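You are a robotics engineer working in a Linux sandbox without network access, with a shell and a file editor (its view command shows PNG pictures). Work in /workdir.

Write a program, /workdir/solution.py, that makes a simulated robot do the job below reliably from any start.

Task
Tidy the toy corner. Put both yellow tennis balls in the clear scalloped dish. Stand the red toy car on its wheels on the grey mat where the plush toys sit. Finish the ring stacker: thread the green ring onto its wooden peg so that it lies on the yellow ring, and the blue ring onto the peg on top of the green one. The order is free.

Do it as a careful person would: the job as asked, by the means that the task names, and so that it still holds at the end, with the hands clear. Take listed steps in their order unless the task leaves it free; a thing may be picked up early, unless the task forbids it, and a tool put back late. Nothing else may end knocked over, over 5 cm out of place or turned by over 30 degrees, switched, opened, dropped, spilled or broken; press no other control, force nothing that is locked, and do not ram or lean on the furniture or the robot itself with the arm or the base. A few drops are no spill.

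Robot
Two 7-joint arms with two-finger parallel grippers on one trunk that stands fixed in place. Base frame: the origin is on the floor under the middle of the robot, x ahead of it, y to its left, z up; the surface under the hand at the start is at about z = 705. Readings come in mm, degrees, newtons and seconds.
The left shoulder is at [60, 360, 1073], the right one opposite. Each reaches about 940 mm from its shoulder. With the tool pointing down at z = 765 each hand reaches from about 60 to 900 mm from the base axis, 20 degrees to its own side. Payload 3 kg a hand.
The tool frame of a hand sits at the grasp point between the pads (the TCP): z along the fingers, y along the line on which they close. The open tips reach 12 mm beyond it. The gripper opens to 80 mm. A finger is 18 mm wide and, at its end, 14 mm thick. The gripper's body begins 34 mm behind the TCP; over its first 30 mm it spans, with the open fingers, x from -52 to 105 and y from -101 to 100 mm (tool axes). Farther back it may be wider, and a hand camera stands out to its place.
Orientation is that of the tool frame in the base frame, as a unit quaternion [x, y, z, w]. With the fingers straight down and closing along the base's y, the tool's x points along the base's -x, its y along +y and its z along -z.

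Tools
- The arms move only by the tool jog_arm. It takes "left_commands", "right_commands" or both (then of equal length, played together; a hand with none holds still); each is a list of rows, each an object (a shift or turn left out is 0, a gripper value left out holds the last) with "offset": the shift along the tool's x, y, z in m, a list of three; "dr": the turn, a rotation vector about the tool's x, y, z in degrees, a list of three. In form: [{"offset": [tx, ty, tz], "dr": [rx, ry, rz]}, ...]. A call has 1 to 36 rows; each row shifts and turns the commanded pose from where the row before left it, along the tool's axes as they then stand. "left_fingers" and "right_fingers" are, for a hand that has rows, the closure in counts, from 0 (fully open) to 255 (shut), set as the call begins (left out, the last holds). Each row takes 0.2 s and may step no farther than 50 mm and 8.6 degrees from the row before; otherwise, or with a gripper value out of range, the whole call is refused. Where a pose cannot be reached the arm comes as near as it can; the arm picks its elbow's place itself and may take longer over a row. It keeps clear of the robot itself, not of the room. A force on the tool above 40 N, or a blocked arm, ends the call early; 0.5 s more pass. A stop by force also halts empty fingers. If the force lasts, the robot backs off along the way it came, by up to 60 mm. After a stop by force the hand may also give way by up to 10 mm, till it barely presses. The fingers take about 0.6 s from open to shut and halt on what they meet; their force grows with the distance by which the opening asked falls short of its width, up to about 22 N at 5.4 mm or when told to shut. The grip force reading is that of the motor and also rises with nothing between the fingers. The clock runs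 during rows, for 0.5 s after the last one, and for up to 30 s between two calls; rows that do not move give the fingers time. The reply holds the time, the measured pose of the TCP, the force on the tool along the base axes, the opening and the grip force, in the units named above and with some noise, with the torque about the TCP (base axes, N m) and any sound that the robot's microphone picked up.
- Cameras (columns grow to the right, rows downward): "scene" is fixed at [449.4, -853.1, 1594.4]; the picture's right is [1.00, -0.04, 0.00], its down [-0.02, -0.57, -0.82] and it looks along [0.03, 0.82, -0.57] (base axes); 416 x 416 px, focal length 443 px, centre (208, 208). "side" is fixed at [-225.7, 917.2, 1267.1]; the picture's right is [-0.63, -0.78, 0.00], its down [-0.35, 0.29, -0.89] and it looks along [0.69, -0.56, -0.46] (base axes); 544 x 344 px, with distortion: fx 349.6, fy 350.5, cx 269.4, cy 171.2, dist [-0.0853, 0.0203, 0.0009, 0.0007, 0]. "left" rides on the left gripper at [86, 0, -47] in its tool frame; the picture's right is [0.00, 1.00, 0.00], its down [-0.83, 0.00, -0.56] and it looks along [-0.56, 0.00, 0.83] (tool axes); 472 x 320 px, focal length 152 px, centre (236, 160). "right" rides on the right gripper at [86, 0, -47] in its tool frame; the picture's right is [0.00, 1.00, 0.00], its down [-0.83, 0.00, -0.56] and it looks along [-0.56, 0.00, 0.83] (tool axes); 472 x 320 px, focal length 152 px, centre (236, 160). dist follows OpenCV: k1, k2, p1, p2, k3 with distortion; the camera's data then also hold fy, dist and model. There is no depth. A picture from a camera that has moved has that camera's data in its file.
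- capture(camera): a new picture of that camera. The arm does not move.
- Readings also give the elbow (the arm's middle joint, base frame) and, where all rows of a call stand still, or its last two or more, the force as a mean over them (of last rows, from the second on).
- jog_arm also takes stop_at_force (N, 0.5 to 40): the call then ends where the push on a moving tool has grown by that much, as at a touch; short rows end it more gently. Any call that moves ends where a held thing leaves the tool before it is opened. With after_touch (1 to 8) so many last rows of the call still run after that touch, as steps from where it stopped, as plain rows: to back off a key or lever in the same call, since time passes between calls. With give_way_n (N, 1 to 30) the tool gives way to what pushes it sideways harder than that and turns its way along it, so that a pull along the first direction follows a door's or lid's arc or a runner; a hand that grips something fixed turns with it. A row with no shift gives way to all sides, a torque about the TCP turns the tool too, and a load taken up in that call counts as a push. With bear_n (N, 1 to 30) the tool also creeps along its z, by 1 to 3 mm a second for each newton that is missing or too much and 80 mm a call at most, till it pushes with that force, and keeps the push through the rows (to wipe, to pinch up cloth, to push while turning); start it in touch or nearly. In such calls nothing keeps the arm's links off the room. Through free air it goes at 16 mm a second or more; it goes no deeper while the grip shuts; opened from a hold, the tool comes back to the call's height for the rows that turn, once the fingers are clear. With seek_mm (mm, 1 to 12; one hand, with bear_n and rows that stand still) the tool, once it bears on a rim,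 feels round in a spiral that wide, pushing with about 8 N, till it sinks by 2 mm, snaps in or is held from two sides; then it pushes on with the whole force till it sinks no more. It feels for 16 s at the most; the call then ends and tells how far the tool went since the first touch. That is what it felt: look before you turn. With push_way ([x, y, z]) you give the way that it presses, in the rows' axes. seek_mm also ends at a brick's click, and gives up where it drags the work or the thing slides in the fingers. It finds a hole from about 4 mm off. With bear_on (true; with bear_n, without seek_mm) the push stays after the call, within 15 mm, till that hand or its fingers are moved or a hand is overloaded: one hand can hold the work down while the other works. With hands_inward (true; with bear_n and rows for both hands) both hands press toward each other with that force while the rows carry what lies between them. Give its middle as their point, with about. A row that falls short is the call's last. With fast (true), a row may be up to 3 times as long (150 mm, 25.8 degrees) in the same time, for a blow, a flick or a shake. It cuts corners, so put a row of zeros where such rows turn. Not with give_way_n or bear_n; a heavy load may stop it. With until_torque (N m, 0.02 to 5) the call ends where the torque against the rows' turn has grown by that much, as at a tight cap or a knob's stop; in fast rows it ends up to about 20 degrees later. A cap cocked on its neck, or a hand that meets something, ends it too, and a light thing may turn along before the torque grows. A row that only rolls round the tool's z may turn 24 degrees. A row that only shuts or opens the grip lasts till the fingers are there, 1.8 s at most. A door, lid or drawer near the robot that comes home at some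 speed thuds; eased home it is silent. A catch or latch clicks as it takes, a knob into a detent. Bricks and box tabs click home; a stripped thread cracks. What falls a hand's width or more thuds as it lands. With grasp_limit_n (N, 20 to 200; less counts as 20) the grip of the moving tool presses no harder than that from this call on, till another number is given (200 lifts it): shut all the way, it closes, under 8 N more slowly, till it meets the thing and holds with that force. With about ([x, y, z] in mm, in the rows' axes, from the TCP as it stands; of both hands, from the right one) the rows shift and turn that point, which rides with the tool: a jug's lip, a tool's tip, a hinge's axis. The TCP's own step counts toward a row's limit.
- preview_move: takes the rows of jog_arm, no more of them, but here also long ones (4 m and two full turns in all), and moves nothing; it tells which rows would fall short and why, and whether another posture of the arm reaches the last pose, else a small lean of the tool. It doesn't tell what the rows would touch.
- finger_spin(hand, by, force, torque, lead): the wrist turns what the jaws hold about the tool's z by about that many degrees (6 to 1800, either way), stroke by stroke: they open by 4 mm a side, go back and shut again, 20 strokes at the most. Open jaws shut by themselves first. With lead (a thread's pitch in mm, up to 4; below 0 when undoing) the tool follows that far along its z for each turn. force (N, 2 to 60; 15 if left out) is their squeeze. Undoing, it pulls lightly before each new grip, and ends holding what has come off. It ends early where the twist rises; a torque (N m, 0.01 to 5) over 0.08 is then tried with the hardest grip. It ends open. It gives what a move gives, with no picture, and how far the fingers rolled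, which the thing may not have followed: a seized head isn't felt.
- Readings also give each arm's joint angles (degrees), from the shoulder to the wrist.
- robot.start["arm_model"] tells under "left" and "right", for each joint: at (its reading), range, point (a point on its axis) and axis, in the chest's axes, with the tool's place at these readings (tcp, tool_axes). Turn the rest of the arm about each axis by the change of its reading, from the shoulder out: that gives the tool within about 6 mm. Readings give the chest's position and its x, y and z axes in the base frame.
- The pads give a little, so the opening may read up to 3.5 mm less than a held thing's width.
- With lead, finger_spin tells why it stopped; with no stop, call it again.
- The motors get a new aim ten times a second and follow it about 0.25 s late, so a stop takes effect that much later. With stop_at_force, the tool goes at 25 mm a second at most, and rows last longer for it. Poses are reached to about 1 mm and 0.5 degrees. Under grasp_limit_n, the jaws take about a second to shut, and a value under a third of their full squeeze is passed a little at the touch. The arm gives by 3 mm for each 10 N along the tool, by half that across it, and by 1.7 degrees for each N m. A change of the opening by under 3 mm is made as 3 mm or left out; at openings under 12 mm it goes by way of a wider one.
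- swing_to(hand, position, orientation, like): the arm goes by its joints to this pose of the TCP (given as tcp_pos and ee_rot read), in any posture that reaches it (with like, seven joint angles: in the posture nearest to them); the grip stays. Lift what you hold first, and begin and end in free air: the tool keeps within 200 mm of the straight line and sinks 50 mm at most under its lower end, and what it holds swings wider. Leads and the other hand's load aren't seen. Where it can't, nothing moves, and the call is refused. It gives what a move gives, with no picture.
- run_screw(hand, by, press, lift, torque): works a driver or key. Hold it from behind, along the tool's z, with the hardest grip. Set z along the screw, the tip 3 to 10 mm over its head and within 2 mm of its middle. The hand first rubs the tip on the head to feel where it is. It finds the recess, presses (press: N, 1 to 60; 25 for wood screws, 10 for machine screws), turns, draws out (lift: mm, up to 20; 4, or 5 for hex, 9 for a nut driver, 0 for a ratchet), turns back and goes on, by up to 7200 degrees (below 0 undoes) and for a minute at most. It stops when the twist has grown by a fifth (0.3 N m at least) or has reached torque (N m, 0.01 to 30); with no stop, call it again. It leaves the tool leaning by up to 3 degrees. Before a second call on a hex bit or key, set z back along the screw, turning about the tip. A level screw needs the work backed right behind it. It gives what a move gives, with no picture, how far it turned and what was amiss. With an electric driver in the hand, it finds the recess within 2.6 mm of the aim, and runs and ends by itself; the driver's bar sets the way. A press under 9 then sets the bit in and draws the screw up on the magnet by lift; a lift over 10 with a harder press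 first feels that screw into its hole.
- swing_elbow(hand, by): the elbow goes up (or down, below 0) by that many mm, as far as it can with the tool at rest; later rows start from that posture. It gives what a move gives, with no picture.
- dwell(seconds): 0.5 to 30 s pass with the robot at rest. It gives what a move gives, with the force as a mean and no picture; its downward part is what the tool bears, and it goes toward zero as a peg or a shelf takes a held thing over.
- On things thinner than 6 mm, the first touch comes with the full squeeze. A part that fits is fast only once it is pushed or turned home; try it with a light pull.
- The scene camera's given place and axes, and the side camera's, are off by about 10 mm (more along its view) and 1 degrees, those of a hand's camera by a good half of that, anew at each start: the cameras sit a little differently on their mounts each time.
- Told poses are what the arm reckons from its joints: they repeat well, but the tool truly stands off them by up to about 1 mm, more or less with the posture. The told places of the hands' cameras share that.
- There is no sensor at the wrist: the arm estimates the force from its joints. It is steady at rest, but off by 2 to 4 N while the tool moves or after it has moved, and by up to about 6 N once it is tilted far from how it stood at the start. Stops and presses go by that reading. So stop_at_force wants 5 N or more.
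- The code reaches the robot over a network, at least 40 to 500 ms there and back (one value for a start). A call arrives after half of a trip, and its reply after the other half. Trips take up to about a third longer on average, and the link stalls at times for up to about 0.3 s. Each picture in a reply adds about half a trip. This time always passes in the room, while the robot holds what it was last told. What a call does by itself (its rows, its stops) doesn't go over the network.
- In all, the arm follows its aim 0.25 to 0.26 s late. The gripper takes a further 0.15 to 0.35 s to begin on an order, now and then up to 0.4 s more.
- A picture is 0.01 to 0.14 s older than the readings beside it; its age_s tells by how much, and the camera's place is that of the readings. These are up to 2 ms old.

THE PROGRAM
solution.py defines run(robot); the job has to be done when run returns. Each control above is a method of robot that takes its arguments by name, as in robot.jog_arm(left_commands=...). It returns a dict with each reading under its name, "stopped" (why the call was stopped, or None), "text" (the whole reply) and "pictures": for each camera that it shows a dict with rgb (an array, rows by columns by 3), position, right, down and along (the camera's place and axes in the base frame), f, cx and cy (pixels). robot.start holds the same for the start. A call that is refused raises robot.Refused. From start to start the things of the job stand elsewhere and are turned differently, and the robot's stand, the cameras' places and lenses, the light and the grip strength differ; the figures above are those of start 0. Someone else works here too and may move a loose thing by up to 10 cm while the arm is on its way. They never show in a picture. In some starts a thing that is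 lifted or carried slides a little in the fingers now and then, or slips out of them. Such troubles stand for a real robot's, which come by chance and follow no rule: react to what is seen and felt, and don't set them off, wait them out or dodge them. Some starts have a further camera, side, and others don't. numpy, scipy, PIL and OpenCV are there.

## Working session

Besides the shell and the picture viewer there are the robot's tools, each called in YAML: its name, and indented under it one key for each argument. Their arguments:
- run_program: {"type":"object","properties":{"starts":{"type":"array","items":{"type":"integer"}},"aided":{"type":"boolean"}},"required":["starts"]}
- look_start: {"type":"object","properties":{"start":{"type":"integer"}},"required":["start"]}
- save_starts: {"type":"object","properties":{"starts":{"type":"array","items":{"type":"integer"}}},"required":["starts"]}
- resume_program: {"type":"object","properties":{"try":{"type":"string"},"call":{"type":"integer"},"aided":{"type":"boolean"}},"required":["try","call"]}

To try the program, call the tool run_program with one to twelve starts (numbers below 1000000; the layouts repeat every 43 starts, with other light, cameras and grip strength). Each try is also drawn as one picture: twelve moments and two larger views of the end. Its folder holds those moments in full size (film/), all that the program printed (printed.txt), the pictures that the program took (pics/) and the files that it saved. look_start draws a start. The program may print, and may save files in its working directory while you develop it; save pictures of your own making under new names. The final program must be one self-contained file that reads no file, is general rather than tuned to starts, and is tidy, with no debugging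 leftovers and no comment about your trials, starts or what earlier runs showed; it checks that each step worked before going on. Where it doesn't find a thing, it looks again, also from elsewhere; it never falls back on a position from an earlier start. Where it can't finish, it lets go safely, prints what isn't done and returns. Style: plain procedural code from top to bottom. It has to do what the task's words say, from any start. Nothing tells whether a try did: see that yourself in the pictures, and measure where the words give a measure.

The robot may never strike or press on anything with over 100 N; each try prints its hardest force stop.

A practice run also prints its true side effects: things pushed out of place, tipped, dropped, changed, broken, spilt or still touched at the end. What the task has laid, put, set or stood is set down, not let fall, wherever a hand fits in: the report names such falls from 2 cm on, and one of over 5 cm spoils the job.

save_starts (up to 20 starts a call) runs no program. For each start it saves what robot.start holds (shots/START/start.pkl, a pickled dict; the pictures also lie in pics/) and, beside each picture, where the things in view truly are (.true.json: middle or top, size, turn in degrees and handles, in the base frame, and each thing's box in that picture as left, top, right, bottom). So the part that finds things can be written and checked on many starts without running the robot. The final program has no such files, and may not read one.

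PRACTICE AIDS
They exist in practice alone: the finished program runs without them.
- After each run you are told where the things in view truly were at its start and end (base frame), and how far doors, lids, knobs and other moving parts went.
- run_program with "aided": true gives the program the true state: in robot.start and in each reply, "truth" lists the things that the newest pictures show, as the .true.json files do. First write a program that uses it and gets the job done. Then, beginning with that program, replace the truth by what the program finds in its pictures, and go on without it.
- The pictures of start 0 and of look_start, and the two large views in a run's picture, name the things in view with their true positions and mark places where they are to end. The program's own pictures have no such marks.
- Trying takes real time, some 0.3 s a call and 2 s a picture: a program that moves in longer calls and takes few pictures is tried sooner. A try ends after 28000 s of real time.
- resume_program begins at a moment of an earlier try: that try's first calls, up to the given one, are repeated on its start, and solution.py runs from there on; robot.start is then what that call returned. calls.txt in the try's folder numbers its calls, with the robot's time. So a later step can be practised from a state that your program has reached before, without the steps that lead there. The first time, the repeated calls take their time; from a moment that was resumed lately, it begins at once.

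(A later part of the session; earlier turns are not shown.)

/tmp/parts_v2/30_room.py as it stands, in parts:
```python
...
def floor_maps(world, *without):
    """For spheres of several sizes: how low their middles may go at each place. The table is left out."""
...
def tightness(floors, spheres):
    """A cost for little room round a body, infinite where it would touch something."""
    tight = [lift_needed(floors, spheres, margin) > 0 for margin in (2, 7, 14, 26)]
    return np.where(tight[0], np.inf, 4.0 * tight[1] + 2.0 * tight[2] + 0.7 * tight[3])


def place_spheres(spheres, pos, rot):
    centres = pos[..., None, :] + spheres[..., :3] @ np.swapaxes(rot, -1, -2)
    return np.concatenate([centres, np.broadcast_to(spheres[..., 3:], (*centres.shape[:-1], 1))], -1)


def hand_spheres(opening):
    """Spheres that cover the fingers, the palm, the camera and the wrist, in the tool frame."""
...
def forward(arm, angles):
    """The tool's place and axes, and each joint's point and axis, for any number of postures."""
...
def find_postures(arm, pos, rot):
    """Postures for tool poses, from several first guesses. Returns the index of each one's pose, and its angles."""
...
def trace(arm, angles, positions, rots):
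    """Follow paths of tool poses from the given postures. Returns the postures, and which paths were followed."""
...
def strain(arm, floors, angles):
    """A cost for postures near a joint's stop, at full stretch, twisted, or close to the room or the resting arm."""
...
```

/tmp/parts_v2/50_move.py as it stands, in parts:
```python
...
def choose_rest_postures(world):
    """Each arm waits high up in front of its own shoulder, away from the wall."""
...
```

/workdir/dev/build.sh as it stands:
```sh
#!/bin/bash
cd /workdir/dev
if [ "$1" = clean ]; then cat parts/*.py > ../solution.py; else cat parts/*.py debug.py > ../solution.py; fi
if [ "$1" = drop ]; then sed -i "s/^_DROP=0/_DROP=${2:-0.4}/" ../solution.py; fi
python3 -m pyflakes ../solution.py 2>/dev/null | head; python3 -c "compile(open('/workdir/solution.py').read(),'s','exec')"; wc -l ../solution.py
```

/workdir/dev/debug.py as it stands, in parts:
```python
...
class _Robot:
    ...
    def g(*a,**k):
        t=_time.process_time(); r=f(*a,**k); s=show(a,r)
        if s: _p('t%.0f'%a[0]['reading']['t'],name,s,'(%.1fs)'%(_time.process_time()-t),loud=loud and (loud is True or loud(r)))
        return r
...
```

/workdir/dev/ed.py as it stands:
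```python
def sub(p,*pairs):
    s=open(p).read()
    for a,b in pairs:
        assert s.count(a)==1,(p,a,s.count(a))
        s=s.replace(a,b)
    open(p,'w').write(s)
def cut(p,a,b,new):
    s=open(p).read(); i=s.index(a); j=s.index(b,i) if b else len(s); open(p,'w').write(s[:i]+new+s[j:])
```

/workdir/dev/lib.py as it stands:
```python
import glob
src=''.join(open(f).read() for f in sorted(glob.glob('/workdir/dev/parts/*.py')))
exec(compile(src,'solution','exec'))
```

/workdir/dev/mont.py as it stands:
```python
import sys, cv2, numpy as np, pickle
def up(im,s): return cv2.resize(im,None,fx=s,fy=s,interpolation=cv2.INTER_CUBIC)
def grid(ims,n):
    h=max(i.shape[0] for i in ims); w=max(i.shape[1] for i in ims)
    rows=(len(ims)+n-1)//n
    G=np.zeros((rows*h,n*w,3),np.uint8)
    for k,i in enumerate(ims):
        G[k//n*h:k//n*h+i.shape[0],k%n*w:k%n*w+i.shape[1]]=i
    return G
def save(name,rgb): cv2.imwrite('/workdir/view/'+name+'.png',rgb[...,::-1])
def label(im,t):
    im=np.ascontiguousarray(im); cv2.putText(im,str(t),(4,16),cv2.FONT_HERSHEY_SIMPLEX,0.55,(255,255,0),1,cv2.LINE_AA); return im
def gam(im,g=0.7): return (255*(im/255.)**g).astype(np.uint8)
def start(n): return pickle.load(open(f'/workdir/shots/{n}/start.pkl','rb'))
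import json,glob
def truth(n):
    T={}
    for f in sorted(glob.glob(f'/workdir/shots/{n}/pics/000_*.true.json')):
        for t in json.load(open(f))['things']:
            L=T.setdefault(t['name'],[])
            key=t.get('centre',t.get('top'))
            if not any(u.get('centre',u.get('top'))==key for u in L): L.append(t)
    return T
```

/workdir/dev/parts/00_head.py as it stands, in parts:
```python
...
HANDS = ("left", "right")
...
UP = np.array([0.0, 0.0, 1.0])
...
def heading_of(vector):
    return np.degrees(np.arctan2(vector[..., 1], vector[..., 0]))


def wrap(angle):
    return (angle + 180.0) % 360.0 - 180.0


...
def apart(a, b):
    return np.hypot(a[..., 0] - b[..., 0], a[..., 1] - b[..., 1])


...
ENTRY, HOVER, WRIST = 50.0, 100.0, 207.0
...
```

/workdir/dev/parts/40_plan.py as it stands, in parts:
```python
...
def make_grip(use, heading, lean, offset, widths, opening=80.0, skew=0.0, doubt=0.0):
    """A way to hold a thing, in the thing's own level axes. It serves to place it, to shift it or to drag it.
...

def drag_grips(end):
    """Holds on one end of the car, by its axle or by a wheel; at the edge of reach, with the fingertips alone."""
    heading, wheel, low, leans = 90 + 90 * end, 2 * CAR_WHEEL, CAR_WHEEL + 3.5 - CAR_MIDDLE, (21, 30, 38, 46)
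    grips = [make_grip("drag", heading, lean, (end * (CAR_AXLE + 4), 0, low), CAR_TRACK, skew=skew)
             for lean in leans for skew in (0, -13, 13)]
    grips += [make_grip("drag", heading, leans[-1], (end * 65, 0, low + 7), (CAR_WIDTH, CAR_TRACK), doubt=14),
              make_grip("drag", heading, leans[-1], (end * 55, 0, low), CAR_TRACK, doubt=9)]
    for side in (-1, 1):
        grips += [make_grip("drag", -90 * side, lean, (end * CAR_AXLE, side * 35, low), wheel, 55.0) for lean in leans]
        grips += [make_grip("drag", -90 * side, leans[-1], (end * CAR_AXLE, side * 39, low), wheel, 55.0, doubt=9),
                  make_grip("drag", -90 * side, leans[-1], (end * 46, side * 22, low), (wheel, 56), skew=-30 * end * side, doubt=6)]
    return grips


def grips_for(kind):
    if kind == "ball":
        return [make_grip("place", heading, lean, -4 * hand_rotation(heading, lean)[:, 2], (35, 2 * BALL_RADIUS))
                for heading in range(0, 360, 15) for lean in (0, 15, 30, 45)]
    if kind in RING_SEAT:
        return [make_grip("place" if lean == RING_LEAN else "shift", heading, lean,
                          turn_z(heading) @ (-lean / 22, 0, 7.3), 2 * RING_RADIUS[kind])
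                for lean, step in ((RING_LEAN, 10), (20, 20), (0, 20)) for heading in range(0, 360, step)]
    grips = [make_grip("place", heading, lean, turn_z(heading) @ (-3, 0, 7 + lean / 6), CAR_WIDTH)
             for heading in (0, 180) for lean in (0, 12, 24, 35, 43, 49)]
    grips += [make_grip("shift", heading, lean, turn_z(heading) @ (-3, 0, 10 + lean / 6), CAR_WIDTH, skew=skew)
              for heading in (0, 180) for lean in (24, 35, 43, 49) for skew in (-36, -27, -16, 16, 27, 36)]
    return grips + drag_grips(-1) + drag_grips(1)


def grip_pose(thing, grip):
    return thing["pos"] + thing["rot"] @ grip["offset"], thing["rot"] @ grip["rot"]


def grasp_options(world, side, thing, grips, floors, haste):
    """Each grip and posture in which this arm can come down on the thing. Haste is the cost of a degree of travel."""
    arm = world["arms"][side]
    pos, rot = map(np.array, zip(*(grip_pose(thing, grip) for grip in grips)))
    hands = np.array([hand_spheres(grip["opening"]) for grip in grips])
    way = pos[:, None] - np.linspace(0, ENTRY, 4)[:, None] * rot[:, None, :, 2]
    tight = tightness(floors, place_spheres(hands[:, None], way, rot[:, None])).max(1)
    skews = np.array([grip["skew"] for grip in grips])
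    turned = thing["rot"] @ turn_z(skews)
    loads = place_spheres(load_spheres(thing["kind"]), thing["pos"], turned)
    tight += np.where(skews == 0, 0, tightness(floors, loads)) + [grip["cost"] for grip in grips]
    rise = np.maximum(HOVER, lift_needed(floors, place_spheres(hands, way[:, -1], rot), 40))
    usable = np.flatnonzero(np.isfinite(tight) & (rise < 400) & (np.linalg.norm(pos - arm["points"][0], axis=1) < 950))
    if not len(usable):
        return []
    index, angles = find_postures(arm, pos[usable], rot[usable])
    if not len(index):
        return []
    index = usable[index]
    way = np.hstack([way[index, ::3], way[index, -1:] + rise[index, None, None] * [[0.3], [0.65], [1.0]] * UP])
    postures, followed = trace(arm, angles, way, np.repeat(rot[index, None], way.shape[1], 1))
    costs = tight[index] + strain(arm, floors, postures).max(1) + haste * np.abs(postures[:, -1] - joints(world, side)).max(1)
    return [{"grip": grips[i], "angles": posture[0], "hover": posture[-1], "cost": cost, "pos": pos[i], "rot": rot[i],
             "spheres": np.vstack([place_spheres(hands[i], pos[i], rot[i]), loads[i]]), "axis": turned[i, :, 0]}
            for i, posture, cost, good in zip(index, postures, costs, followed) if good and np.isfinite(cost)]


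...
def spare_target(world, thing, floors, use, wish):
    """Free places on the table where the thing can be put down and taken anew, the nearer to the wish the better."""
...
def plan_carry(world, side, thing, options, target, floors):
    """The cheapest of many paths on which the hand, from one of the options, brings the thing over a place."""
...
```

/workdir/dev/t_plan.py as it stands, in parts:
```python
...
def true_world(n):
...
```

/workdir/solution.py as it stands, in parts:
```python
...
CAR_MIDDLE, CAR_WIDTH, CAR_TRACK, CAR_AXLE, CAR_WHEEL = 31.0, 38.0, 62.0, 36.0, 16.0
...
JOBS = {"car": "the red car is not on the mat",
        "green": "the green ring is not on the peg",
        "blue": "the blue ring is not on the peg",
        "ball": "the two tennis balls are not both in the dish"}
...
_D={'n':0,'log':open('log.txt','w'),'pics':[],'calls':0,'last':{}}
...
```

```bash
cd /workdir/dev; cat > t_why.py <<'E'
from t_plan import *
for n,d in eval(sys.argv[1]):
    w=true_world(n); choose_rest_postures(w); th=w['things']['car']; th['pos']=th['pos']+d*th['rot'][:,0]
    fl=floor_maps(w,th); G=[g for g in grips_for('car') if g['use']=='drag']; out=[]
    for side in HANDS:
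        arm=w['arms'][side]
        pos,rot=map(np.array,zip(*(grip_pose(th,g) for g in G)))
        i,a=find_postures(arm,pos,rot)
        O=grasp_options(w,side,th,G,fl,0.01)
        r=apart(pos,arm['points'][0]); off=wrap(heading_of(rot[:,:,0])-heading_of(pos-arm['points'][0]))
        k=np.argmin(r+170*(1-np.cos(np.radians(off)))+100*(rot[:,2,2]<-0.72))
        if r.min()<900: out.append('%s best r%.0f off%.0f %s IK %d opts %d'%(side,r[k],off[k],G[k]['offset'],len(set(i)),len(O)))
        if O: out.append('carry %s'%(plan_carry(w,side,th,O,spare_target(w,th,fl,'drag',th['pos']),fl) is not None))
    print(n,d,th['pos'].round(),out)
E
python3 t_why.py "[(25,50),(19,75),(9,50),(13,-75),(5,50),(10,-100),(29,75)]"
```

```text
25 50 [920. -60. 736.] ['right best r866 off10 [-36.  -39.  -11.5] IK 3 opts 0']
19 75 [966. 249. 736.] ['left best r864 off-20 [-36.   39.  -11.5] IK 3 opts 0']
9 50 [ 960. -170.  736.] ['right best r877 off0 [-46.  -22.  -11.5] IK 3 opts 0']
13 -75 [941. -41. 736.] ['right best r872 off8 [65.   0.  -4.5] IK 1 opts 0']
5 50 [948. 115. 736.] ['left best r872 off-21 [-46.   22.  -11.5] IK 0 opts 0']
10 -100 [982. 307. 736.] ['left best r878 off-6 [ 46.  -22.  -11.5] IK 0 opts 0']
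29 75 [926. -36. 736.] ['right best r878 off-9 [-46.   22.  -11.5] IK 0 opts 0']
```

```bash
cd /workdir/dev; cat > t_why2.py <<'E'
from t_plan import *
for n,d,side in [(25,50,'right'),(19,75,'left'),(13,-75,'right'),(9,50,'right')]:
    w=true_world(n); choose_rest_postures(w); th=w['things']['car']; th['pos']=th['pos']+d*th['rot'][:,0]
    fl=floor_maps(w,th); G=[g for g in grips_for('car') if g['use']=='drag']; arm=w['arms'][side]
    pos,rot=map(np.array,zip(*(grip_pose(th,g) for g in G)))
    i,a=find_postures(arm,pos,rot)
    for k,q in list(zip(i,a))[:4]:
        way=pos[k]-np.linspace(0,ENTRY,4)[:,None]*rot[k][:,2]
        t=tightness(fl,place_spheres(hand_spheres(G[k]['opening']),way,rot[k]))
        way=np.vstack([way[::3],way[-1]+np.array([[30],[65],[100]])*UP])
        P,f=trace(arm,q[None],way[None],np.repeat(rot[k][None,None],5,1))
        print(n,G[k]['offset'],G[k]['skew'],q.round(),'tight',t,'followed',f,'strain',strain(arm,fl,P).round(1),np.linalg.norm(forward(arm,P[0])[0]-way,axis=1).round(1))
E
python3 t_why2.py
```

```text
25 [-36.  -35.  -11.5] 0.0 [  14.   89.   15.   39.   -9.   16. -194.] tight [0. 0. 0. 0.] followed [ True] strain [[inf inf 3.2 0.1 0.1]] [0. 0. 0. 0. 0.]
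25 [-36.  -35.  -11.5] 0.0 [  11.   90.   22.   42.  -16.    5. -193.] tight [0.7 2.7 2.7 2.7] followed [ True] strain [[inf inf inf 3.1 0.1]] [0. 0. 0. 0. 0.]
25 [-36.  -39.  -11.5] 0.0 [  10.   89.   21.   46.  -18.    3. -192.] tight [0.7 2.7 2.7 2.7] followed [ True] strain [[inf inf inf 3.1 0.1]] [0. 0. 0. 0. 0.]
19 [-36.   35.  -11.5] 0.0 [  9.  87.   1.  39.  54.  15. 113.] tight [inf inf inf inf] followed [ True] strain [[5.6 0.3 0.3 0.3 0.5]] [0. 0. 0. 0. 0.]
19 [-36.   39.  -11.5] 0.0 [ -13.   94.   43.   45.  -35.   10. -204.] tight [inf inf inf inf] followed [ True] strain [[10.7  0.7  0.5  0.4  0.4]] [0. 0. 0. 0. 0.]
19 [-36.   39.  -11.5] 0.0 [  9.  85.   2.  42.  56.  14. 110.] tight [inf inf inf inf] followed [ True] strain [[3.8 0.3 0.3 0.3 0.4]] [0. 0. 0. 0. 0.]
19 [-36.   39.  -11.5] 0.0 [ -12.   93.   41.   46.  -31.    9. -205.] tight [inf inf inf inf] followed [ True] strain [[11.   1.1  0.7  0.6  0.5]] [0. 0. 0. 0. 0.]
13 [65.   0.  -4.5] 0.0 [  11.   89.   17.   43.  -14.    4. -189.] tight [0. 0. 0. 0.] followed [ True] strain [[inf inf inf 3.1 0.1]] [0. 0. 0. 0. 0.]
13 [65.   0.  -4.5] 0.0 [  11.   89.   17.   43.  -12.    4. -190.] tight [0. 0. 0. 0.] followed [ True] strain [[inf inf inf  3.  0.]] [0. 0. 0. 0. 0.]
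9 [-36.  -35.  -11.5] 0.0 [  7.  94.  17.  28.  31.  26. 112.] tight [0. 0. 0. 0.] followed [ True] strain [[inf 3.2 3.2 0.2 0.3]] [0. 0. 0. 0. 0.]
9 [-36.  -39.  -11.5] 0.0 [  9.  89.   8.  34.  47.  25. 105.] tight [0. 0. 0. 0.] followed [ True] strain [[inf 3.2 0.2 0.2 0.2]] [0. 0. 0. 0. 0.]
9 [-46.  -22.  -11.5] -30.0 [  14.   95.    0.   31.    0.    8. -181.] tight [0. 0. 0. 0.] followed [ True] strain [[inf inf  3.  3.  0.]] [0. 0. 0. 0. 0.]
```

```bash
cd /workdir/dev; python3 - <<'E'
from ed import *
cut('parts/40_plan.py','def drag_grips(','def grips_for(','''def drag_grips(end):
    """Holds on one end of the car: across its axle, on one wheel, or at the edge of reach on the tip of its body."""
    heading, low = 90 + 90 * end, CAR_WHEEL + 3.5 - CAR_MIDDLE
    grips = [make_grip("drag", heading, 46, (end * 65, 0, low + 7), (CAR_WIDTH, CAR_TRACK), doubt=14)]
    for lean in (21, 30, 38, 46):
        grips += [make_grip("drag", heading, lean, (end * (CAR_AXLE + 4), 0, low), CAR_TRACK, skew=skew)
                  for skew in (0, -13, 13)]
        grips += [make_grip("drag", -90 * side, lean, (end * CAR_AXLE, side * 35, low), 2 * CAR_WHEEL, opening=55.0)
                  for side in (-1, 1)]
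    return grips


''')
E
./build.sh; cat >> ../solution.py <<'E'

_gf=grips_for
def grips_for(kind):
    G=_gf(kind)
    if kind=='car' and not _D.get('dragged'): return [g for g in G if abs(g['offset'][0])>60]
    return G
_lg=let_go
def let_go(world,rest=None):
    _D['dragged']=True; _lg(world,rest)
for _k in ('green','blue','ball'): JOBS.pop(_k)
E
```

```text
1548 ../solution.py
```

run_program:
  starts: [0,13,26,28]
  aided: true

```text
start 0: the program ran to its end; ended at 128 s after 64 calls; force stops 0; side effects: none; picture: runs/017_start0/film.png
truly, at the start (base frame, mm): tennis ball middle [554.0, 588.0, 738.0], turned -4.0 degrees; clear scalloped dish middle [544.0, 312.0, 720.0], turned 68.0 degrees; tennis ball middle [321.0, 652.0, 738.0], turned 166.0 degrees; toy car middle [912.0, 179.0, 736.0], turned -19.0 degrees; grey top top [865.0, 659.0, 705.0], turned -90.0 degrees; green stacking ring middle [280.0, 209.0, 714.0], turned -1.0 degrees; ring stacker middle [632.0, 52.0, 776.0], turned -170.0 degrees; blue stacking ring middle [480.0, -61.0, 714.0], turned -90.0 degrees; yellow stacking ring middle [632.0, 52.0, 766.0], turned -171.0 degrees; orange stacking ring middle [632.0, 52.0, 748.0], turned -171.0 degrees; red stacking ring middle [632.0, 52.0, 730.0], turned -170.0 degrees; red cube block middle [630.0, -140.0, 721.0], turned -90.0 degrees; shape sorter lid middle [763.0, -215.0, 794.0], turned to -0.0 degrees (shut 0.0, open 115.0); blue cylinder block middle [608.0, -193.0, 724.0], turned -73.0 degrees; shape sorter box middle [765.0, -215.0, 747.0], turned -90.0 degrees; yellow triangle block middle [635.0, -243.0, 724.0], turned -56.0 degrees
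truly, at the end (base frame, mm): tennis ball middle [554.0, 588.0, 738.0], turned -4.0 degrees; clear scalloped dish middle [544.0, 312.0, 720.0], turned 68.0 degrees; tennis ball middle [321.0, 652.0, 738.0], turned 166.0 degrees; toy car middle [815.0, 585.0, 736.0], turned 9.0 degrees; grey top top [865.0, 659.0, 705.0], turned -90.0 degrees; green stacking ring middle [280.0, 209.0, 714.0], turned -1.0 degrees; ring stacker middle [632.0, 52.0, 776.0], turned -170.0 degrees; blue stacking ring middle [480.0, -61.0, 714.0], turned -90.0 degrees; glockenspiel mallet middle [512.0, -470.0, 713.0], turned -90.0 degrees; toy glockenspiel middle [600.0, -470.0, 718.0], turned -90.0 degrees
truly, parts that move: shape sorter lid turns from 0 (shut) to 115 (open) degrees: -0 at the start, -0 to -0 on the way, -0 at the end; rear wheels of the red toy car turns from 0 (shut) to 360 (open) degrees: 0 at the start, -4.2 to 0.1 on the way, -0.2 at the end; front wheels of the red toy car turns from 0 (shut) to 360 (open) degrees: 0 at the start, -0.7 to 0.2 on the way, -0.7 at the end; top grey drawer slides from 0 (shut) to 296 (open) mm: 0 at the start, 0 to 0 on the way, 0 at the end
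t62 STOP jog_arm car z31 the held thing left the tool; the commanded pose i
end t128 pics 15 cpu 26

start 13: the program ran to its end; ended at 159 s after 76 calls; force stops 0; side effects: none; picture: runs/017_start13/film.png
truly, at the start (base frame, mm): tennis ball middle [585.0, 387.0, 738.0], turned -82.0 degrees; clear scalloped dish middle [635.0, 150.0, 720.0], turned 93.0 degrees; tennis ball middle [332.0, 361.0, 738.0], turned 117.0 degrees; toy car middle [874.0, -75.0, 736.0], turned -153.0 degrees; grey top top [865.0, 459.0, 705.0], turned -90.0 degrees; green stacking ring middle [339.0, -347.0, 714.0], turned 141.0 degrees; ring stacker middle [650.0, -230.0, 776.0], turned -90.0 degrees; blue stacking ring middle [523.0, -153.0, 714.0], turned -87.0 degrees; yellow stacking ring middle [650.0, -230.0, 766.0], turned -90.0 degrees; orange stacking ring middle [650.0, -230.0, 748.0], turned -90.0 degrees; red stacking ring middle [650.0, -230.0, 730.0], turned -90.0 degrees; red cube block middle [630.0, -340.0, 721.0], turned -90.0 degrees; blue cylinder block middle [608.0, -393.0, 724.0], turned -73.0 degrees; front wheels of the red toy car middle [842.0, -92.0, 721.0], turned to 0.0 degrees (shut 0.0, open 360.0)
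truly, at the end (base frame, mm): tennis ball middle [585.0, 387.0, 738.0], turned -82.0 degrees; clear scalloped dish middle [635.0, 150.0, 720.0], turned 93.0 degrees; tennis ball middle [332.0, 361.0, 738.0], turned 117.0 degrees; toy car middle [874.0, -75.0, 736.0], turned -153.0 degrees; grey top top [865.0, 459.0, 705.0], turned -90.0 degrees; green stacking ring middle [339.0, -347.0, 714.0], turned 141.0 degrees; ring stacker middle [650.0, -230.0, 776.0], turned -90.0 degrees; blue stacking ring middle [523.0, -153.0, 714.0], turned -87.0 degrees; green hexagon block middle [608.0, -499.0, 724.0], turned -39.0 degrees
truly, parts that move: front wheels of the red toy car turns from 0 (shut) to 360 (open) degrees: 0 at the start, 0 to 0 on the way, 0 at the end; shape sorter lid turns from 0 (shut) to 115 (open) degrees: -0 at the start, -0 to -0 on the way, -0 at the end; rear wheels of the red toy car turns from 0 (shut) to 360 (open) degrees: 0 at the start, 0 to 0 on the way, 0 at the end
t38 plan_pick car@[875. -75. 736.] NONE (0.2s)
t47 approach car FAILED (2.3s)
t47 plan_pick car@[875. -75. 736.] NONE (0.2s)
t50 approach car FAILED (1.6s)
t50 plan_pick car@[875. -75. 736.] NONE (0.2s)
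t65 approach car FAILED (2.6s)
t65 plan_pick car@[874. -75. 736.] NONE (0.2s)
t80 approach car FAILED (2.6s)
t80 plan_pick car@[874. -75. 736.] NONE (0.2s)
t93 approach car FAILED (2.7s)
t93 plan_pick car@[874. -75. 736.] NONE (0.2s)
t96 approach car FAILED (1.9s)
t96 plan_pick car@[874. -75. 737.] NONE (0.2s)
t99 approach car FAILED (1.8s)
t99 plan_pick car@[873. -75. 737.] NONE (0.2s)
t103 approach car FAILED (1.9s)
t103 plan_pick car@[873. -75. 737.] NONE (0.2s)
t106 approach car FAILED (1.9s)
t106 plan_pick car@[873. -75. 737.] NONE (0.3s)
t123 approach car FAILED (2.7s)
t123 plan_pick car@[873. -75. 737.] NONE (0.2s)
t126 approach car FAILED (1.8s)
t126 plan_pick car@[873. -75. 737.] NONE (0.2s)
t130 approach car FAILED (1.9s)
t130 plan_pick car@[873. -75. 737.] NONE (0.2s)
t133 approach car FAILED (2.0s)
t133 plan_pick car@[873. -75. 737.] NONE (0.2s)
t136 approach car FAILED (1.9s)
t136 plan_pick car@[873. -75. 737.] NONE (0.2s)
t138 approach car FAILED (1.9s)
t138 plan_pick car@[873. -75. 737.] NONE (0.2s)
t153 approach car FAILED (2.5s)
Not done: the red car is not on the mat
end t159 pics 22 cpu 47

start 26: the program ran to its end; ended at 143 s after 63 calls; force stops 0; side effects: none; picture: runs/017_start26/film.png
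truly, at the start (base frame, mm): tennis ball middle [608.0, 639.0, 738.0], turned -165.0 degrees; clear scalloped dish middle [500.0, 377.0, 720.0], turned -90.0 degrees; tennis ball middle [243.0, 559.0, 738.0], turned 114.0 degrees; toy car middle [937.0, 234.0, 736.0], turned -166.0 degrees; grey top top [865.0, 559.0, 705.0], turned -90.0 degrees; green stacking ring middle [251.0, 53.0, 714.0], turned 104.0 degrees; ring stacker middle [798.0, 20.0, 776.0], turned -80.0 degrees; blue stacking ring middle [532.0, 80.0, 714.0], turned 58.0 degrees; yellow stacking ring middle [798.0, 20.0, 766.0], turned -80.0 degrees; orange stacking ring middle [798.0, 20.0, 748.0], turned -80.0 degrees; red stacking ring middle [798.0, 20.0, 730.0], turned -80.0 degrees; red cube block middle [630.0, -240.0, 721.0], turned -90.0 degrees; shape sorter lid middle [763.0, -315.0, 794.0], turned to -0.0 degrees (shut 0.0, open 115.0); blue cylinder block middle [608.0, -293.0, 724.0], turned -73.0 degrees
truly, at the end (base frame, mm): tennis ball middle [608.0, 639.0, 738.0], turned -165.0 degrees; clear scalloped dish middle [500.0, 377.0, 720.0], turned -90.0 degrees; tennis ball middle [243.0, 559.0, 738.0], turned 114.0 degrees; toy car middle [805.0, 483.0, 736.0], turned -157.0 degrees; grey top top [865.0, 559.0, 705.0], turned -90.0 degrees; green stacking ring middle [251.0, 53.0, 714.0], turned 104.0 degrees; ring stacker middle [798.0, 20.0, 776.0], turned -80.0 degrees; blue stacking ring middle [532.0, 80.0, 714.0], turned 58.0 degrees; glockenspiel mallet middle [512.0, -570.0, 713.0], turned -90.0 degrees
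truly, parts that move: shape sorter lid turns from 0 (shut) to 115 (open) degrees: -0 at the start, -0 to -0 on the way, -0 at the end; front wheels of the red toy car turns from 0 (shut) to 360 (open) degrees: 0 at the start, -45 to 41.5 on the way, 38.5 at the end; rear wheels of the red toy car turns from 0 (shut) to 360 (open) degrees: 0 at the start, -84.5 to 594.3 on the way, 592.1 at the end
t64 grasp car left drag False (0.2s)
end t142 pics 18 cpu 34

start 28: the program ran to its end; ended at 112 s after 57 calls; force stops 0; side effects: none; picture: runs/017_start28/film.png
truly, at the start (base frame, mm): tennis ball middle [637.0, 666.0, 738.0], turned -17.0 degrees; clear scalloped dish middle [556.0, 363.0, 720.0], turned -170.0 degrees; tennis ball middle [265.0, 700.0, 738.0], turned 94.0 degrees; toy car middle [904.0, 200.0, 736.0], turned -44.0 degrees; grey top top [865.0, 659.0, 705.0], turned -90.0 degrees; green stacking ring middle [383.0, 105.0, 714.0], turned -179.0 degrees; ring stacker middle [659.0, 94.0, 776.0], turned 6.0 degrees; blue stacking ring middle [491.0, 48.0, 714.0], turned -151.0 degrees; yellow stacking ring middle [659.0, 94.0, 766.0], turned 6.0 degrees; orange stacking ring middle [659.0, 94.0, 748.0], turned 6.0 degrees; red stacking ring middle [659.0, 94.0, 730.0], turned 6.0 degrees; red cube block middle [630.0, -140.0, 721.0], turned -90.0 degrees; blue cylinder block middle [608.0, -193.0, 724.0], turned -73.0 degrees; yellow triangle block middle [635.0, -243.0, 724.0], turned -56.0 degrees; shape sorter lid middle [763.0, -215.0, 794.0], turned to -0.0 degrees (shut 0.0, open 115.0)
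truly, at the end (base frame, mm): tennis ball middle [637.0, 666.0, 738.0], turned -17.0 degrees; clear scalloped dish middle [556.0, 363.0, 720.0], turned -170.0 degrees; tennis ball middle [265.0, 700.0, 738.0], turned 94.0 degrees; toy car middle [817.0, 586.0, 736.0], turned -39.0 degrees; grey top top [865.0, 659.0, 705.0], turned -90.0 degrees; green stacking ring middle [383.0, 105.0, 714.0], turned -179.0 degrees; ring stacker middle [659.0, 94.0, 776.0], turned 6.0 degrees; blue stacking ring middle [491.0, 48.0, 714.0], turned -151.0 degrees; glockenspiel mallet middle [512.0, -470.0, 713.0], turned -90.0 degrees; toy glockenspiel middle [600.0, -470.0, 718.0], turned -90.0 degrees
truly, parts that move: shape sorter lid turns from 0 (shut) to 115 (open) degrees: -0 at the start, -0 to -0 on the way, -0 at the end; rear wheels of the red toy car turns from 0 (shut) to 360 (open) degrees: 0 at the start, -1.7 to 0.3 on the way, -0.9 at the end; front wheels of the red toy car turns from 0 (shut) to 360 (open) degrees: 0 at the start, -0.8 to 1.8 on the way, 0.7 at the end
t63 STOP jog_arm car z31 the held thing left the tool; the commanded pose i
end t112 pics 15 cpu 27
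```

```bash
cd /workdir; for s in 0 26 28; do echo == $s; grep -A9 "grasp car .* drag" runs/017_start$s/log.txt | cut -c1-190 | head -12;  grep -B5 "grasp car .* drag" runs/017_start$s/log.txt | cut -c1-190 | head -5; done
```

```text
== 0
t59 grasp car left drag True (0.2s)
  #30 t62 jog_arm l 12  p [839.7 203.4 731.2] q [-4, 75, 34, 69, 63, -14, 83]  F [3.3, -0.9, 1.2] w 37.4 stopped in row 2 (left hand): the held thing left the tool; the commanded pose is now
t62 STOP jog_arm car z31 the held thing left the tool; the commanded pose i
t62 glide short by [ 79.2 -24.4  -0.3] (0.0s)
t62 carry drag [900.5 179.4 735.7] (1.0s)
  #31 t64 jog_arm l 1 0 p [839.7 203.3 731.3] q [-4, 75, 34, 69, 63, -14, 83]  F [3.3, -1.0, 1.2] w 80.0  
  #32 t67 jog_arm l 10  p [806.1 215.8 865.7] q [-8, 51, 34, 89, 80, -13, 77]  F [2.2, 0.4, 0.6] w 80.0  
 #33 look 9 left ca(q0.99 d241)[ 0.2 -0.6]y-0
t67 plan_pick car@[911. 178. 736.] left place c5.2 head -18 lean 35 -> [817. 585. 736.] (0.7s)
  #34 t71 swing_to l   p [842.3 212.  884.9] q [-6, 52, 29, 87, 62, -7, 25] dq 1 F [2.2, -0.3, 0.9] w 80.0  
  #25 t50 jog_arm l 1  p [816.5 211.2 866.8] q [-3, 51, 28, 88, 76, -12, 86]  F [1.8, -0.3, 0.2] w 80.0  
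  #26 t54 jog_arm l 21  p [816.  212.5 765.8] q [-14, 72, 45, 82, 56, -23, 85]  F [1.3, -0.2, 2.9] w 80.0  
 #27 look 8 left ca(q0.99 d146)[ 0.7 -1.2]y-0
  #28 t57 jog_arm l 11  p [850.1 199.3 731.4] q [3, 74, 23, 66, 66, -10, 92]  F [1.3, 0.7, 0.3] w 80.0  
  #29 t59 jog_arm l 1 255 p [851.1 199.9 731.5] q [4, 74, 23, 65, 66, -10, 93]  F [1.8, -0.2, 0.8] w 61.2  
== 26
t64 grasp car left drag False (0.2s)
  #30 t66 swing_to l   p [899.5 210.5 888.8] q [19, 61, -11, 60, -23, 38, -118] dq 1 F [-0.2, -0.4, -0.7] w 80.1  
 #31 look 9 left ma(q0.47 d398)@[662. 335. 705.] ca(q0.96 d241)[ 1.7 -1.3]y0
      moved toy car [937.0, 234.0, 736.0] -> [959.0, 240.0, 736.0]
t66 check_on car True (1.5s)
t66 plan_pick car@[961. 239. 736.] left drag c38.6 head -1 lean 46 -> [750. 215. 736.] (1.4s)
  #32 t71 swing_to l   p [ 845.   -54.5 1163. ] q [32, 46, -6, 55, -20, 33, -134] dq 2 F [0.1, -1.2, -1.7] w 80.1  
  #33 t73 swing_to l   p [859.7 242.1 864.8] q [19, 53, -13, 90, 2, -8, -167] dq 7 F [0.5, -1.5, -1.5] w 80.1  
 #34 look 10 left st(q0.43 d321)[ 0.5 -1.9] ca(q0.96 d236)[ 1.4 -1.6]y0
t73 plan_pick car@[960. 238. 736.] left drag c39.0 head -1 lean 46 -> [750. 215. 736.] (1.5s)
--
t87 grasp car left drag True (0.3s)
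 #25 look 8 left ca(q0.96 d146)[ 1.7 -1.2]y0
  #26 t57 jog_arm l 11  p [875.2 216.9 731.7] q [30, 78, -32, 68, -19, 1, -115]  F [-1.3, -0.7, -1.0] w 80.1  
  #27 t59 jog_arm l 1 255 p [875.2 217.  731.7] q [30, 78, -32, 68, -19, 1, -115]  F [-1.2, -0.9, -1.1] w 0.0  
  #28 t61 jog_arm l 1 0 p [875.1 217.  731.7] q [30, 78, -32, 68, -19, 1, -115]  F [-1.3, -0.7, -1.1] w 80.1  
  #29 t64 jog_arm l 10  p [840.1 208.2 865.5] q [38, 55, -34, 92, -21, 0, -120]  F [-1.4, -0.3, -1.7] w 80.1  
== 28
t59 grasp car left drag True (0.2s)
  #30 t63 jog_arm l 13  p [845.5 245.6 731. ] q [-5, 68, 20, 73, 65, 14, 73]  F [0.2, -1.3, -3.7] w 37.5 stopped in row 2 (left hand): the held thing left the tool; the commanded pose is now
t63 STOP jog_arm car z31 the held thing left the tool; the commanded pose i
t63 glide short by [90.2 -2.8 -0.1] (0.0s)
t63 carry drag [892.3 201.9 736. ] (1.0s)
  #31 t64 jog_arm l 1 0 p [845.5 245.6 731.1] q [-5, 68, 20, 73, 65, 14, 73]  F [0.3, -1.3, -3.5] w 80.0  
  #32 t67 jog_arm l 10  p [818.6 270.2 865. ] q [-9, 46, 19, 93, 65, 17, 78]  F [-0.6, -0.2, -2.6] w 80.0  
 #33 look 9 left st(q0.54 d317)[-1.   0.4] ca(q0.99 d241)[-1.   0.3]y-0
      moved toy car [904.0, 200.0, 736.0] -> [902.0, 198.0, 736.0]
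t67 plan_pick car@[901. 198. 736.] left place c2.4 head -39 lean 49 -> [816. 586. 736.] (0.7s)
  #25 t50 jog_arm l 1  p [830.6 270.4 866.1] q [-8, 47, 17, 89, 62, 20, 80]  F [0.1, 2.4, -2.5] w 80.0  
  #26 t54 jog_arm l 20  p [830.8 270.2 766.5] q [-9, 60, 20, 82, 66, 16, 71]  F [0.5, 0.3, 0.3] w 80.0  
 #27 look 8 left ca(q0.97 d148)[-0.5  0.3]y-0
  #28 t58 jog_arm l 11  p [857.2 245.6 731. ] q [-4, 70, 17, 69, 62, 18, 77]  F [-1.0, 1.3, 0.1] w 80.0  
  #29 t59 jog_arm l 1 255 p [857.7 245.1 731.1] q [-3, 70, 17, 69, 62, 18, 77]  F [0.5, 1.0, -0.1] w 61.1  
```

```bash
cd /workdir/dev; sed -i 's/(end \* 65, 0, low + 7)/(end * 70, 0, low + 7)/' parts/40_plan.py; ./build.sh; cat >> ../solution.py <<'E'

_gf=grips_for
def grips_for(kind):
    G=_gf(kind)
    if kind=='car' and not _D.get('dragged'): return [g for g in G if abs(g['offset'][0])>60]
    return G
_lg=let_go
def let_go(world,rest=None):
    _D['dragged']=True; _lg(world,rest)
for _k in ('green','blue','ball'): JOBS.pop(_k)
E
```

```text
1548 ../solution.py
```

run_program:
  starts: [0,28,3]
  aided: true

```text
start 0: the program ran to its end; ended at 110 s after 53 calls; force stops 0; side effects: none; picture: runs/018_start0/film.png
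truly, at the start (base frame, mm): tennis ball middle [554.0, 588.0, 738.0], turned -4.0 degrees; clear scalloped dish middle [544.0, 312.0, 720.0], turned 68.0 degrees; tennis ball middle [321.0, 652.0, 738.0], turned 166.0 degrees; toy car middle [912.0, 179.0, 736.0], turned -19.0 degrees; grey top top [865.0, 659.0, 705.0], turned -90.0 degrees; green stacking ring middle [280.0, 209.0, 714.0], turned -1.0 degrees; ring stacker middle [632.0, 52.0, 776.0], turned -170.0 degrees; blue stacking ring middle [480.0, -61.0, 714.0], turned -90.0 degrees; yellow stacking ring middle [632.0, 52.0, 766.0], turned -171.0 degrees; orange stacking ring middle [632.0, 52.0, 748.0], turned -171.0 degrees; red stacking ring middle [632.0, 52.0, 730.0], turned -170.0 degrees; red cube block middle [630.0, -140.0, 721.0], turned -90.0 degrees; shape sorter lid middle [763.0, -215.0, 794.0], turned to -0.0 degrees (shut 0.0, open 115.0); blue cylinder block middle [608.0, -193.0, 724.0], turned -73.0 degrees; shape sorter box middle [765.0, -215.0, 747.0], turned -90.0 degrees; yellow triangle block middle [635.0, -243.0, 724.0], turned -56.0 degrees
truly, at the end (base frame, mm): tennis ball middle [554.0, 588.0, 738.0], turned -4.0 degrees; clear scalloped dish middle [544.0, 312.0, 720.0], turned 68.0 degrees; tennis ball middle [321.0, 652.0, 738.0], turned 166.0 degrees; toy car middle [818.0, 584.0, 736.0], turned -39.0 degrees; grey top top [865.0, 659.0, 705.0], turned -90.0 degrees; green stacking ring middle [280.0, 209.0, 714.0], turned -1.0 degrees; ring stacker middle [632.0, 52.0, 776.0], turned -170.0 degrees; blue stacking ring middle [480.0, -61.0, 714.0], turned -90.0 degrees; glockenspiel mallet middle [512.0, -470.0, 713.0], turned -90.0 degrees; toy glockenspiel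 middle [600.0, -470.0, 718.0], turned -90.0 degrees
truly, parts that move: shape sorter lid turns from 0 (shut) to 115 (open) degrees: -0 at the start, -0 to -0 on the way, -0 at the end; rear wheels of the red toy car turns from 0 (shut) to 360 (open) degrees: 0 at the start, -289.4 to 0.7 on the way, -287.7 at the end; front wheels of the red toy car turns from 0 (shut) to 360 (open) degrees: 0 at the start, -30.8 to 0.5 on the way, -29.5 at the end; top grey drawer slides from 0 (shut) to 296 (open) mm: 0 at the start, 0 to 0 on the way, 0 at the end
end t110 pics 15 cpu 27

start 28: the program ran to its end; ended at 163 s after 79 calls; force stops 0; side effects: none; picture: runs/018_start28/film.png
truly, at the start (base frame, mm): tennis ball middle [637.0, 666.0, 738.0], turned -17.0 degrees; clear scalloped dish middle [556.0, 363.0, 720.0], turned -170.0 degrees; tennis ball middle [265.0, 700.0, 738.0], turned 94.0 degrees; toy car middle [904.0, 200.0, 736.0], turned -44.0 degrees; grey top top [865.0, 659.0, 705.0], turned -90.0 degrees; green stacking ring middle [383.0, 105.0, 714.0], turned -179.0 degrees; ring stacker middle [659.0, 94.0, 776.0], turned 6.0 degrees; blue stacking ring middle [491.0, 48.0, 714.0], turned -151.0 degrees; yellow stacking ring middle [659.0, 94.0, 766.0], turned 6.0 degrees; orange stacking ring middle [659.0, 94.0, 748.0], turned 6.0 degrees; red stacking ring middle [659.0, 94.0, 730.0], turned 6.0 degrees; red cube block middle [630.0, -140.0, 721.0], turned -90.0 degrees; blue cylinder block middle [608.0, -193.0, 724.0], turned -73.0 degrees; yellow triangle block middle [635.0, -243.0, 724.0], turned -56.0 degrees; shape sorter lid middle [763.0, -215.0, 794.0], turned to -0.0 degrees (shut 0.0, open 115.0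)
truly, at the end (base frame, mm): tennis ball middle [637.0, 666.0, 738.0], turned -17.0 degrees; clear scalloped dish middle [556.0, 363.0, 720.0], turned -170.0 degrees; tennis ball middle [265.0, 700.0, 738.0], turned 94.0 degrees; toy car middle [819.0, 584.0, 736.0], turned -22.0 degrees; grey top top [865.0, 659.0, 705.0], turned -90.0 degrees; green stacking ring middle [383.0, 105.0, 714.0], turned -179.0 degrees; ring stacker middle [659.0, 94.0, 776.0], turned 6.0 degrees; blue stacking ring middle [491.0, 48.0, 714.0], turned -151.0 degrees; glockenspiel mallet middle [512.0, -470.0, 713.0], turned -90.0 degrees; toy glockenspiel middle [600.0, -470.0, 718.0], turned -90.0 degrees
truly, parts that move: shape sorter lid turns from 0 (shut) to 115 (open) degrees: -0 at the start, -0 to -0 on the way, -0 at the end; rear wheels of the red toy car turns from 0 (shut) to 360 (open) degrees: 0 at the start, -101.3 to 242.2 on the way, -93.4 at the end; front wheels of the red toy car turns from 0 (shut) to 360 (open) degrees: 0 at the start, 0 to 238.4 on the way, 95.5 at the end
t60 grasp car left drag False (0.2s)
t60 plan_pick car@[977. 174. 736.] NONE (0.2s)
t67 approach car FAILED (1.8s)
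t67 plan_pick car@[976. 174. 736.] NONE (0.2s)
t70 approach car FAILED (1.8s)
t70 plan_pick car@[975. 175. 736.] NONE (0.3s)
t73 approach car FAILED (1.7s)
t73 plan_pick car@[975. 175. 736.] NONE (0.2s)
t75 approach car FAILED (1.8s)
t75 plan_pick car@[975. 175. 736.] NONE (0.2s)
t81 approach car FAILED (1.7s)
t81 plan_pick car@[975. 175. 736.] NONE (0.2s)
t84 approach car FAILED (1.6s)
end t163 pics 23 cpu 42

start 3: the program ran to its end; ended at 117 s after 55 calls; force stops 0; side effects: none; picture: runs/018_start3/film.png
truly, at the start (base frame, mm): tennis ball middle [582.0, 672.0, 738.0], turned -165.0 degrees; clear scalloped dish middle [500.0, 407.0, 720.0], turned -90.0 degrees; tennis ball middle [351.0, 622.0, 738.0], turned 130.0 degrees; toy car middle [920.0, 219.0, 736.0], turned -152.0 degrees; grey top top [865.0, 559.0, 705.0], turned -90.0 degrees; green stacking ring middle [344.0, 170.0, 714.0], turned -96.0 degrees; ring stacker middle [675.0, -18.0, 776.0], turned 143.0 degrees; blue stacking ring middle [500.0, 109.0, 714.0], turned -138.0 degrees; yellow stacking ring middle [675.0, -18.0, 766.0], turned 143.0 degrees; orange stacking ring middle [675.0, -18.0, 748.0], turned 143.0 degrees; red stacking ring middle [675.0, -18.0, 730.0], turned 143.0 degrees
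truly, at the end (base frame, mm): tennis ball middle [582.0, 672.0, 738.0], turned -165.0 degrees; clear scalloped dish middle [500.0, 407.0, 720.0], turned -90.0 degrees; tennis ball middle [351.0, 622.0, 738.0], turned 130.0 degrees; toy car middle [806.0, 485.0, 736.0], turned -154.0 degrees; grey top top [865.0, 559.0, 705.0], turned -90.0 degrees; green stacking ring middle [344.0, 170.0, 714.0], turned -96.0 degrees; ring stacker middle [675.0, -18.0, 776.0], turned 143.0 degrees; blue stacking ring middle [500.0, 109.0, 714.0], turned -138.0 degrees; glockenspiel mallet middle [512.0, -570.0, 713.0], turned -90.0 degrees
truly, parts that move: left birch drawer slides from 0 (shut) to 304 (open) mm: 0 at the start, 0 to 0 on the way, 0 at the end; shape sorter lid turns from 0 (shut) to 115 (open) degrees: -0 at the start, -0 to -0 on the way, -0 at the end; front wheels of the red toy car turns from 0 (shut) to 360 (open) degrees: 0 at the start, -0.2 to 419.9 on the way, 415.5 at the end; rear wheels of the red toy car turns from 0 (shut) to 360 (open) degrees: 0 at the start, -1.2 to 96 on the way, 94 at the end
end t116 pics 15 cpu 29
```

```bash
cd /workdir; for s in 0 28 3; do echo == $s; grep -B1 -A7 "grasp car .* drag" runs/018_start$s/log.txt | cut -c1-170 | head -9; done
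```

```text
== 0
  #29 t60 jog_arm l 1 255 p [847.1 201.  731.7] q [1, 74, 27, 67, 64, -12, 91]  F [1.8, -0.1, 0.5] w 37.8  
t60 grasp car left drag True (0.2s)
  #30 t65 jog_arm l 12  p [755.4 229.3 732. ] q [-31, 73, 53, 99, 47, -15, 70]  F [3.3, 1.7, 0.2] w 37.8  
t65 carry drag [809.1 185.3 735.9] (1.1s)
  #31 t66 jog_arm l 1 0 p [755.7 229.3 731.9] q [-31, 73, 53, 99, 47, -14, 70]  F [2.8, 0.9, -0.3] w 80.0  
  #32 t69 jog_arm l 10  p [727.9 253.  866.1] q [-37, 48, 55, 114, 57, -8, 75]  F [2.5, 1.0, 0.5] w 80.0  
 #33 look 9 left st(q0.60 d306)[-0.3 -1.1] ca(q1.00 d239)[ 0.3 -0.7]y-0
      moved toy car [912.0, 179.0, 736.0] -> [809.0, 186.0, 736.0]
t69 plan_pick car@[809. 185. 736.] left place c2.8 head -39 lean 43 -> [807. 585. 736.] (0.7s)
== 28
  #28 t60 jog_arm l 7  p [826.9 273.9 866.3] q [-8, 46, 17, 90, 64, 21, 79]  F [-1.3, -0.4, -4.5] w 80.0  
t60 grasp car left drag False (0.2s)
t60 plan_pick car@[977. 174. 736.] NONE (0.2s)
  #29 t63 swing_to l   p [819.1 191.1 878.4] q [3, 47, 10, 84, 30, 33, 26] dq 2 F [-0.6, 3.0, -1.6] w 80.0  
  #30 t65 swing_to l   p [800.9 159.1 889.3] q [15, 47, 0, 78, 0, 47, -29] dq 1 F [1.0, 0.6, -2.5] w 80.0  
  #31 t67 swing_to l   p [807.2 164.7 948.2] q [27, 47, -8, 71, -32, 61, -83] dq 2 F [1.3, 1.2, -0.7] w 80.0  
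 #32 look 9 left ma(q0.65 d435)@[660. 436. 705.] ca(q0.87 d339)[-1.1  0.4]y-0 ba(q0.58 d585)[-1.6  1.2] di(q0.64 d433)[-2.8 -1.5]
t67 approach car FAILED (1.8s)
t67 plan_pick car@[976. 174. 736.] NONE (0.2s)
== 3
  #26 t57 jog_arm l 1 255 p [858.7 184.2 730.7] q [27, 73, -21, 64, -48, 22, -83]  F [1.5, -3.9, 2.1] w 37.7  
t57 grasp car left drag True (0.3s)
  #27 t63 jog_arm l 22  p [687.3 215.2 731. ] q [64, 71, -58, 108, -64, -11, -42]  F [1.0, -3.8, 5.4] w 37.7  
t63 carry drag [750.2 245.6 736.5] (1.2s)
  #28 t64 jog_arm l 1 0 p [687.8 214.7 729.9] q [64, 71, -57, 108, -64, -10, -42]  F [0.0, -2.8, 2.6] w 79.9  
  #29 t67 jog_arm l 10  p [654.6 200.2 864.7] q [69, 41, -57, 123, -69, 3, -57]  F [1.5, -2.2, 0.7] w 79.9  
 #30 look 9 left ma(q0.83 d279)@[661. 333. 705.] di(q0.37 d343)[-2. -4.] st(q0.63 d313)[-0.2 -1.5] ca(q1.00 d233)[-0.3 -2.4]y0
      moved toy car [920.0, 219.0, 736.0] -> [750.0, 246.0, 736.0]
t67 plan_pick car@[750. 244. 736.] left place c1.9 head 26 lean 24 -> [806. 483. 736.] (0.9s)
```

```bash
cd /workdir/dev; ./build.sh
```

```text
1548 ../solution.py
```

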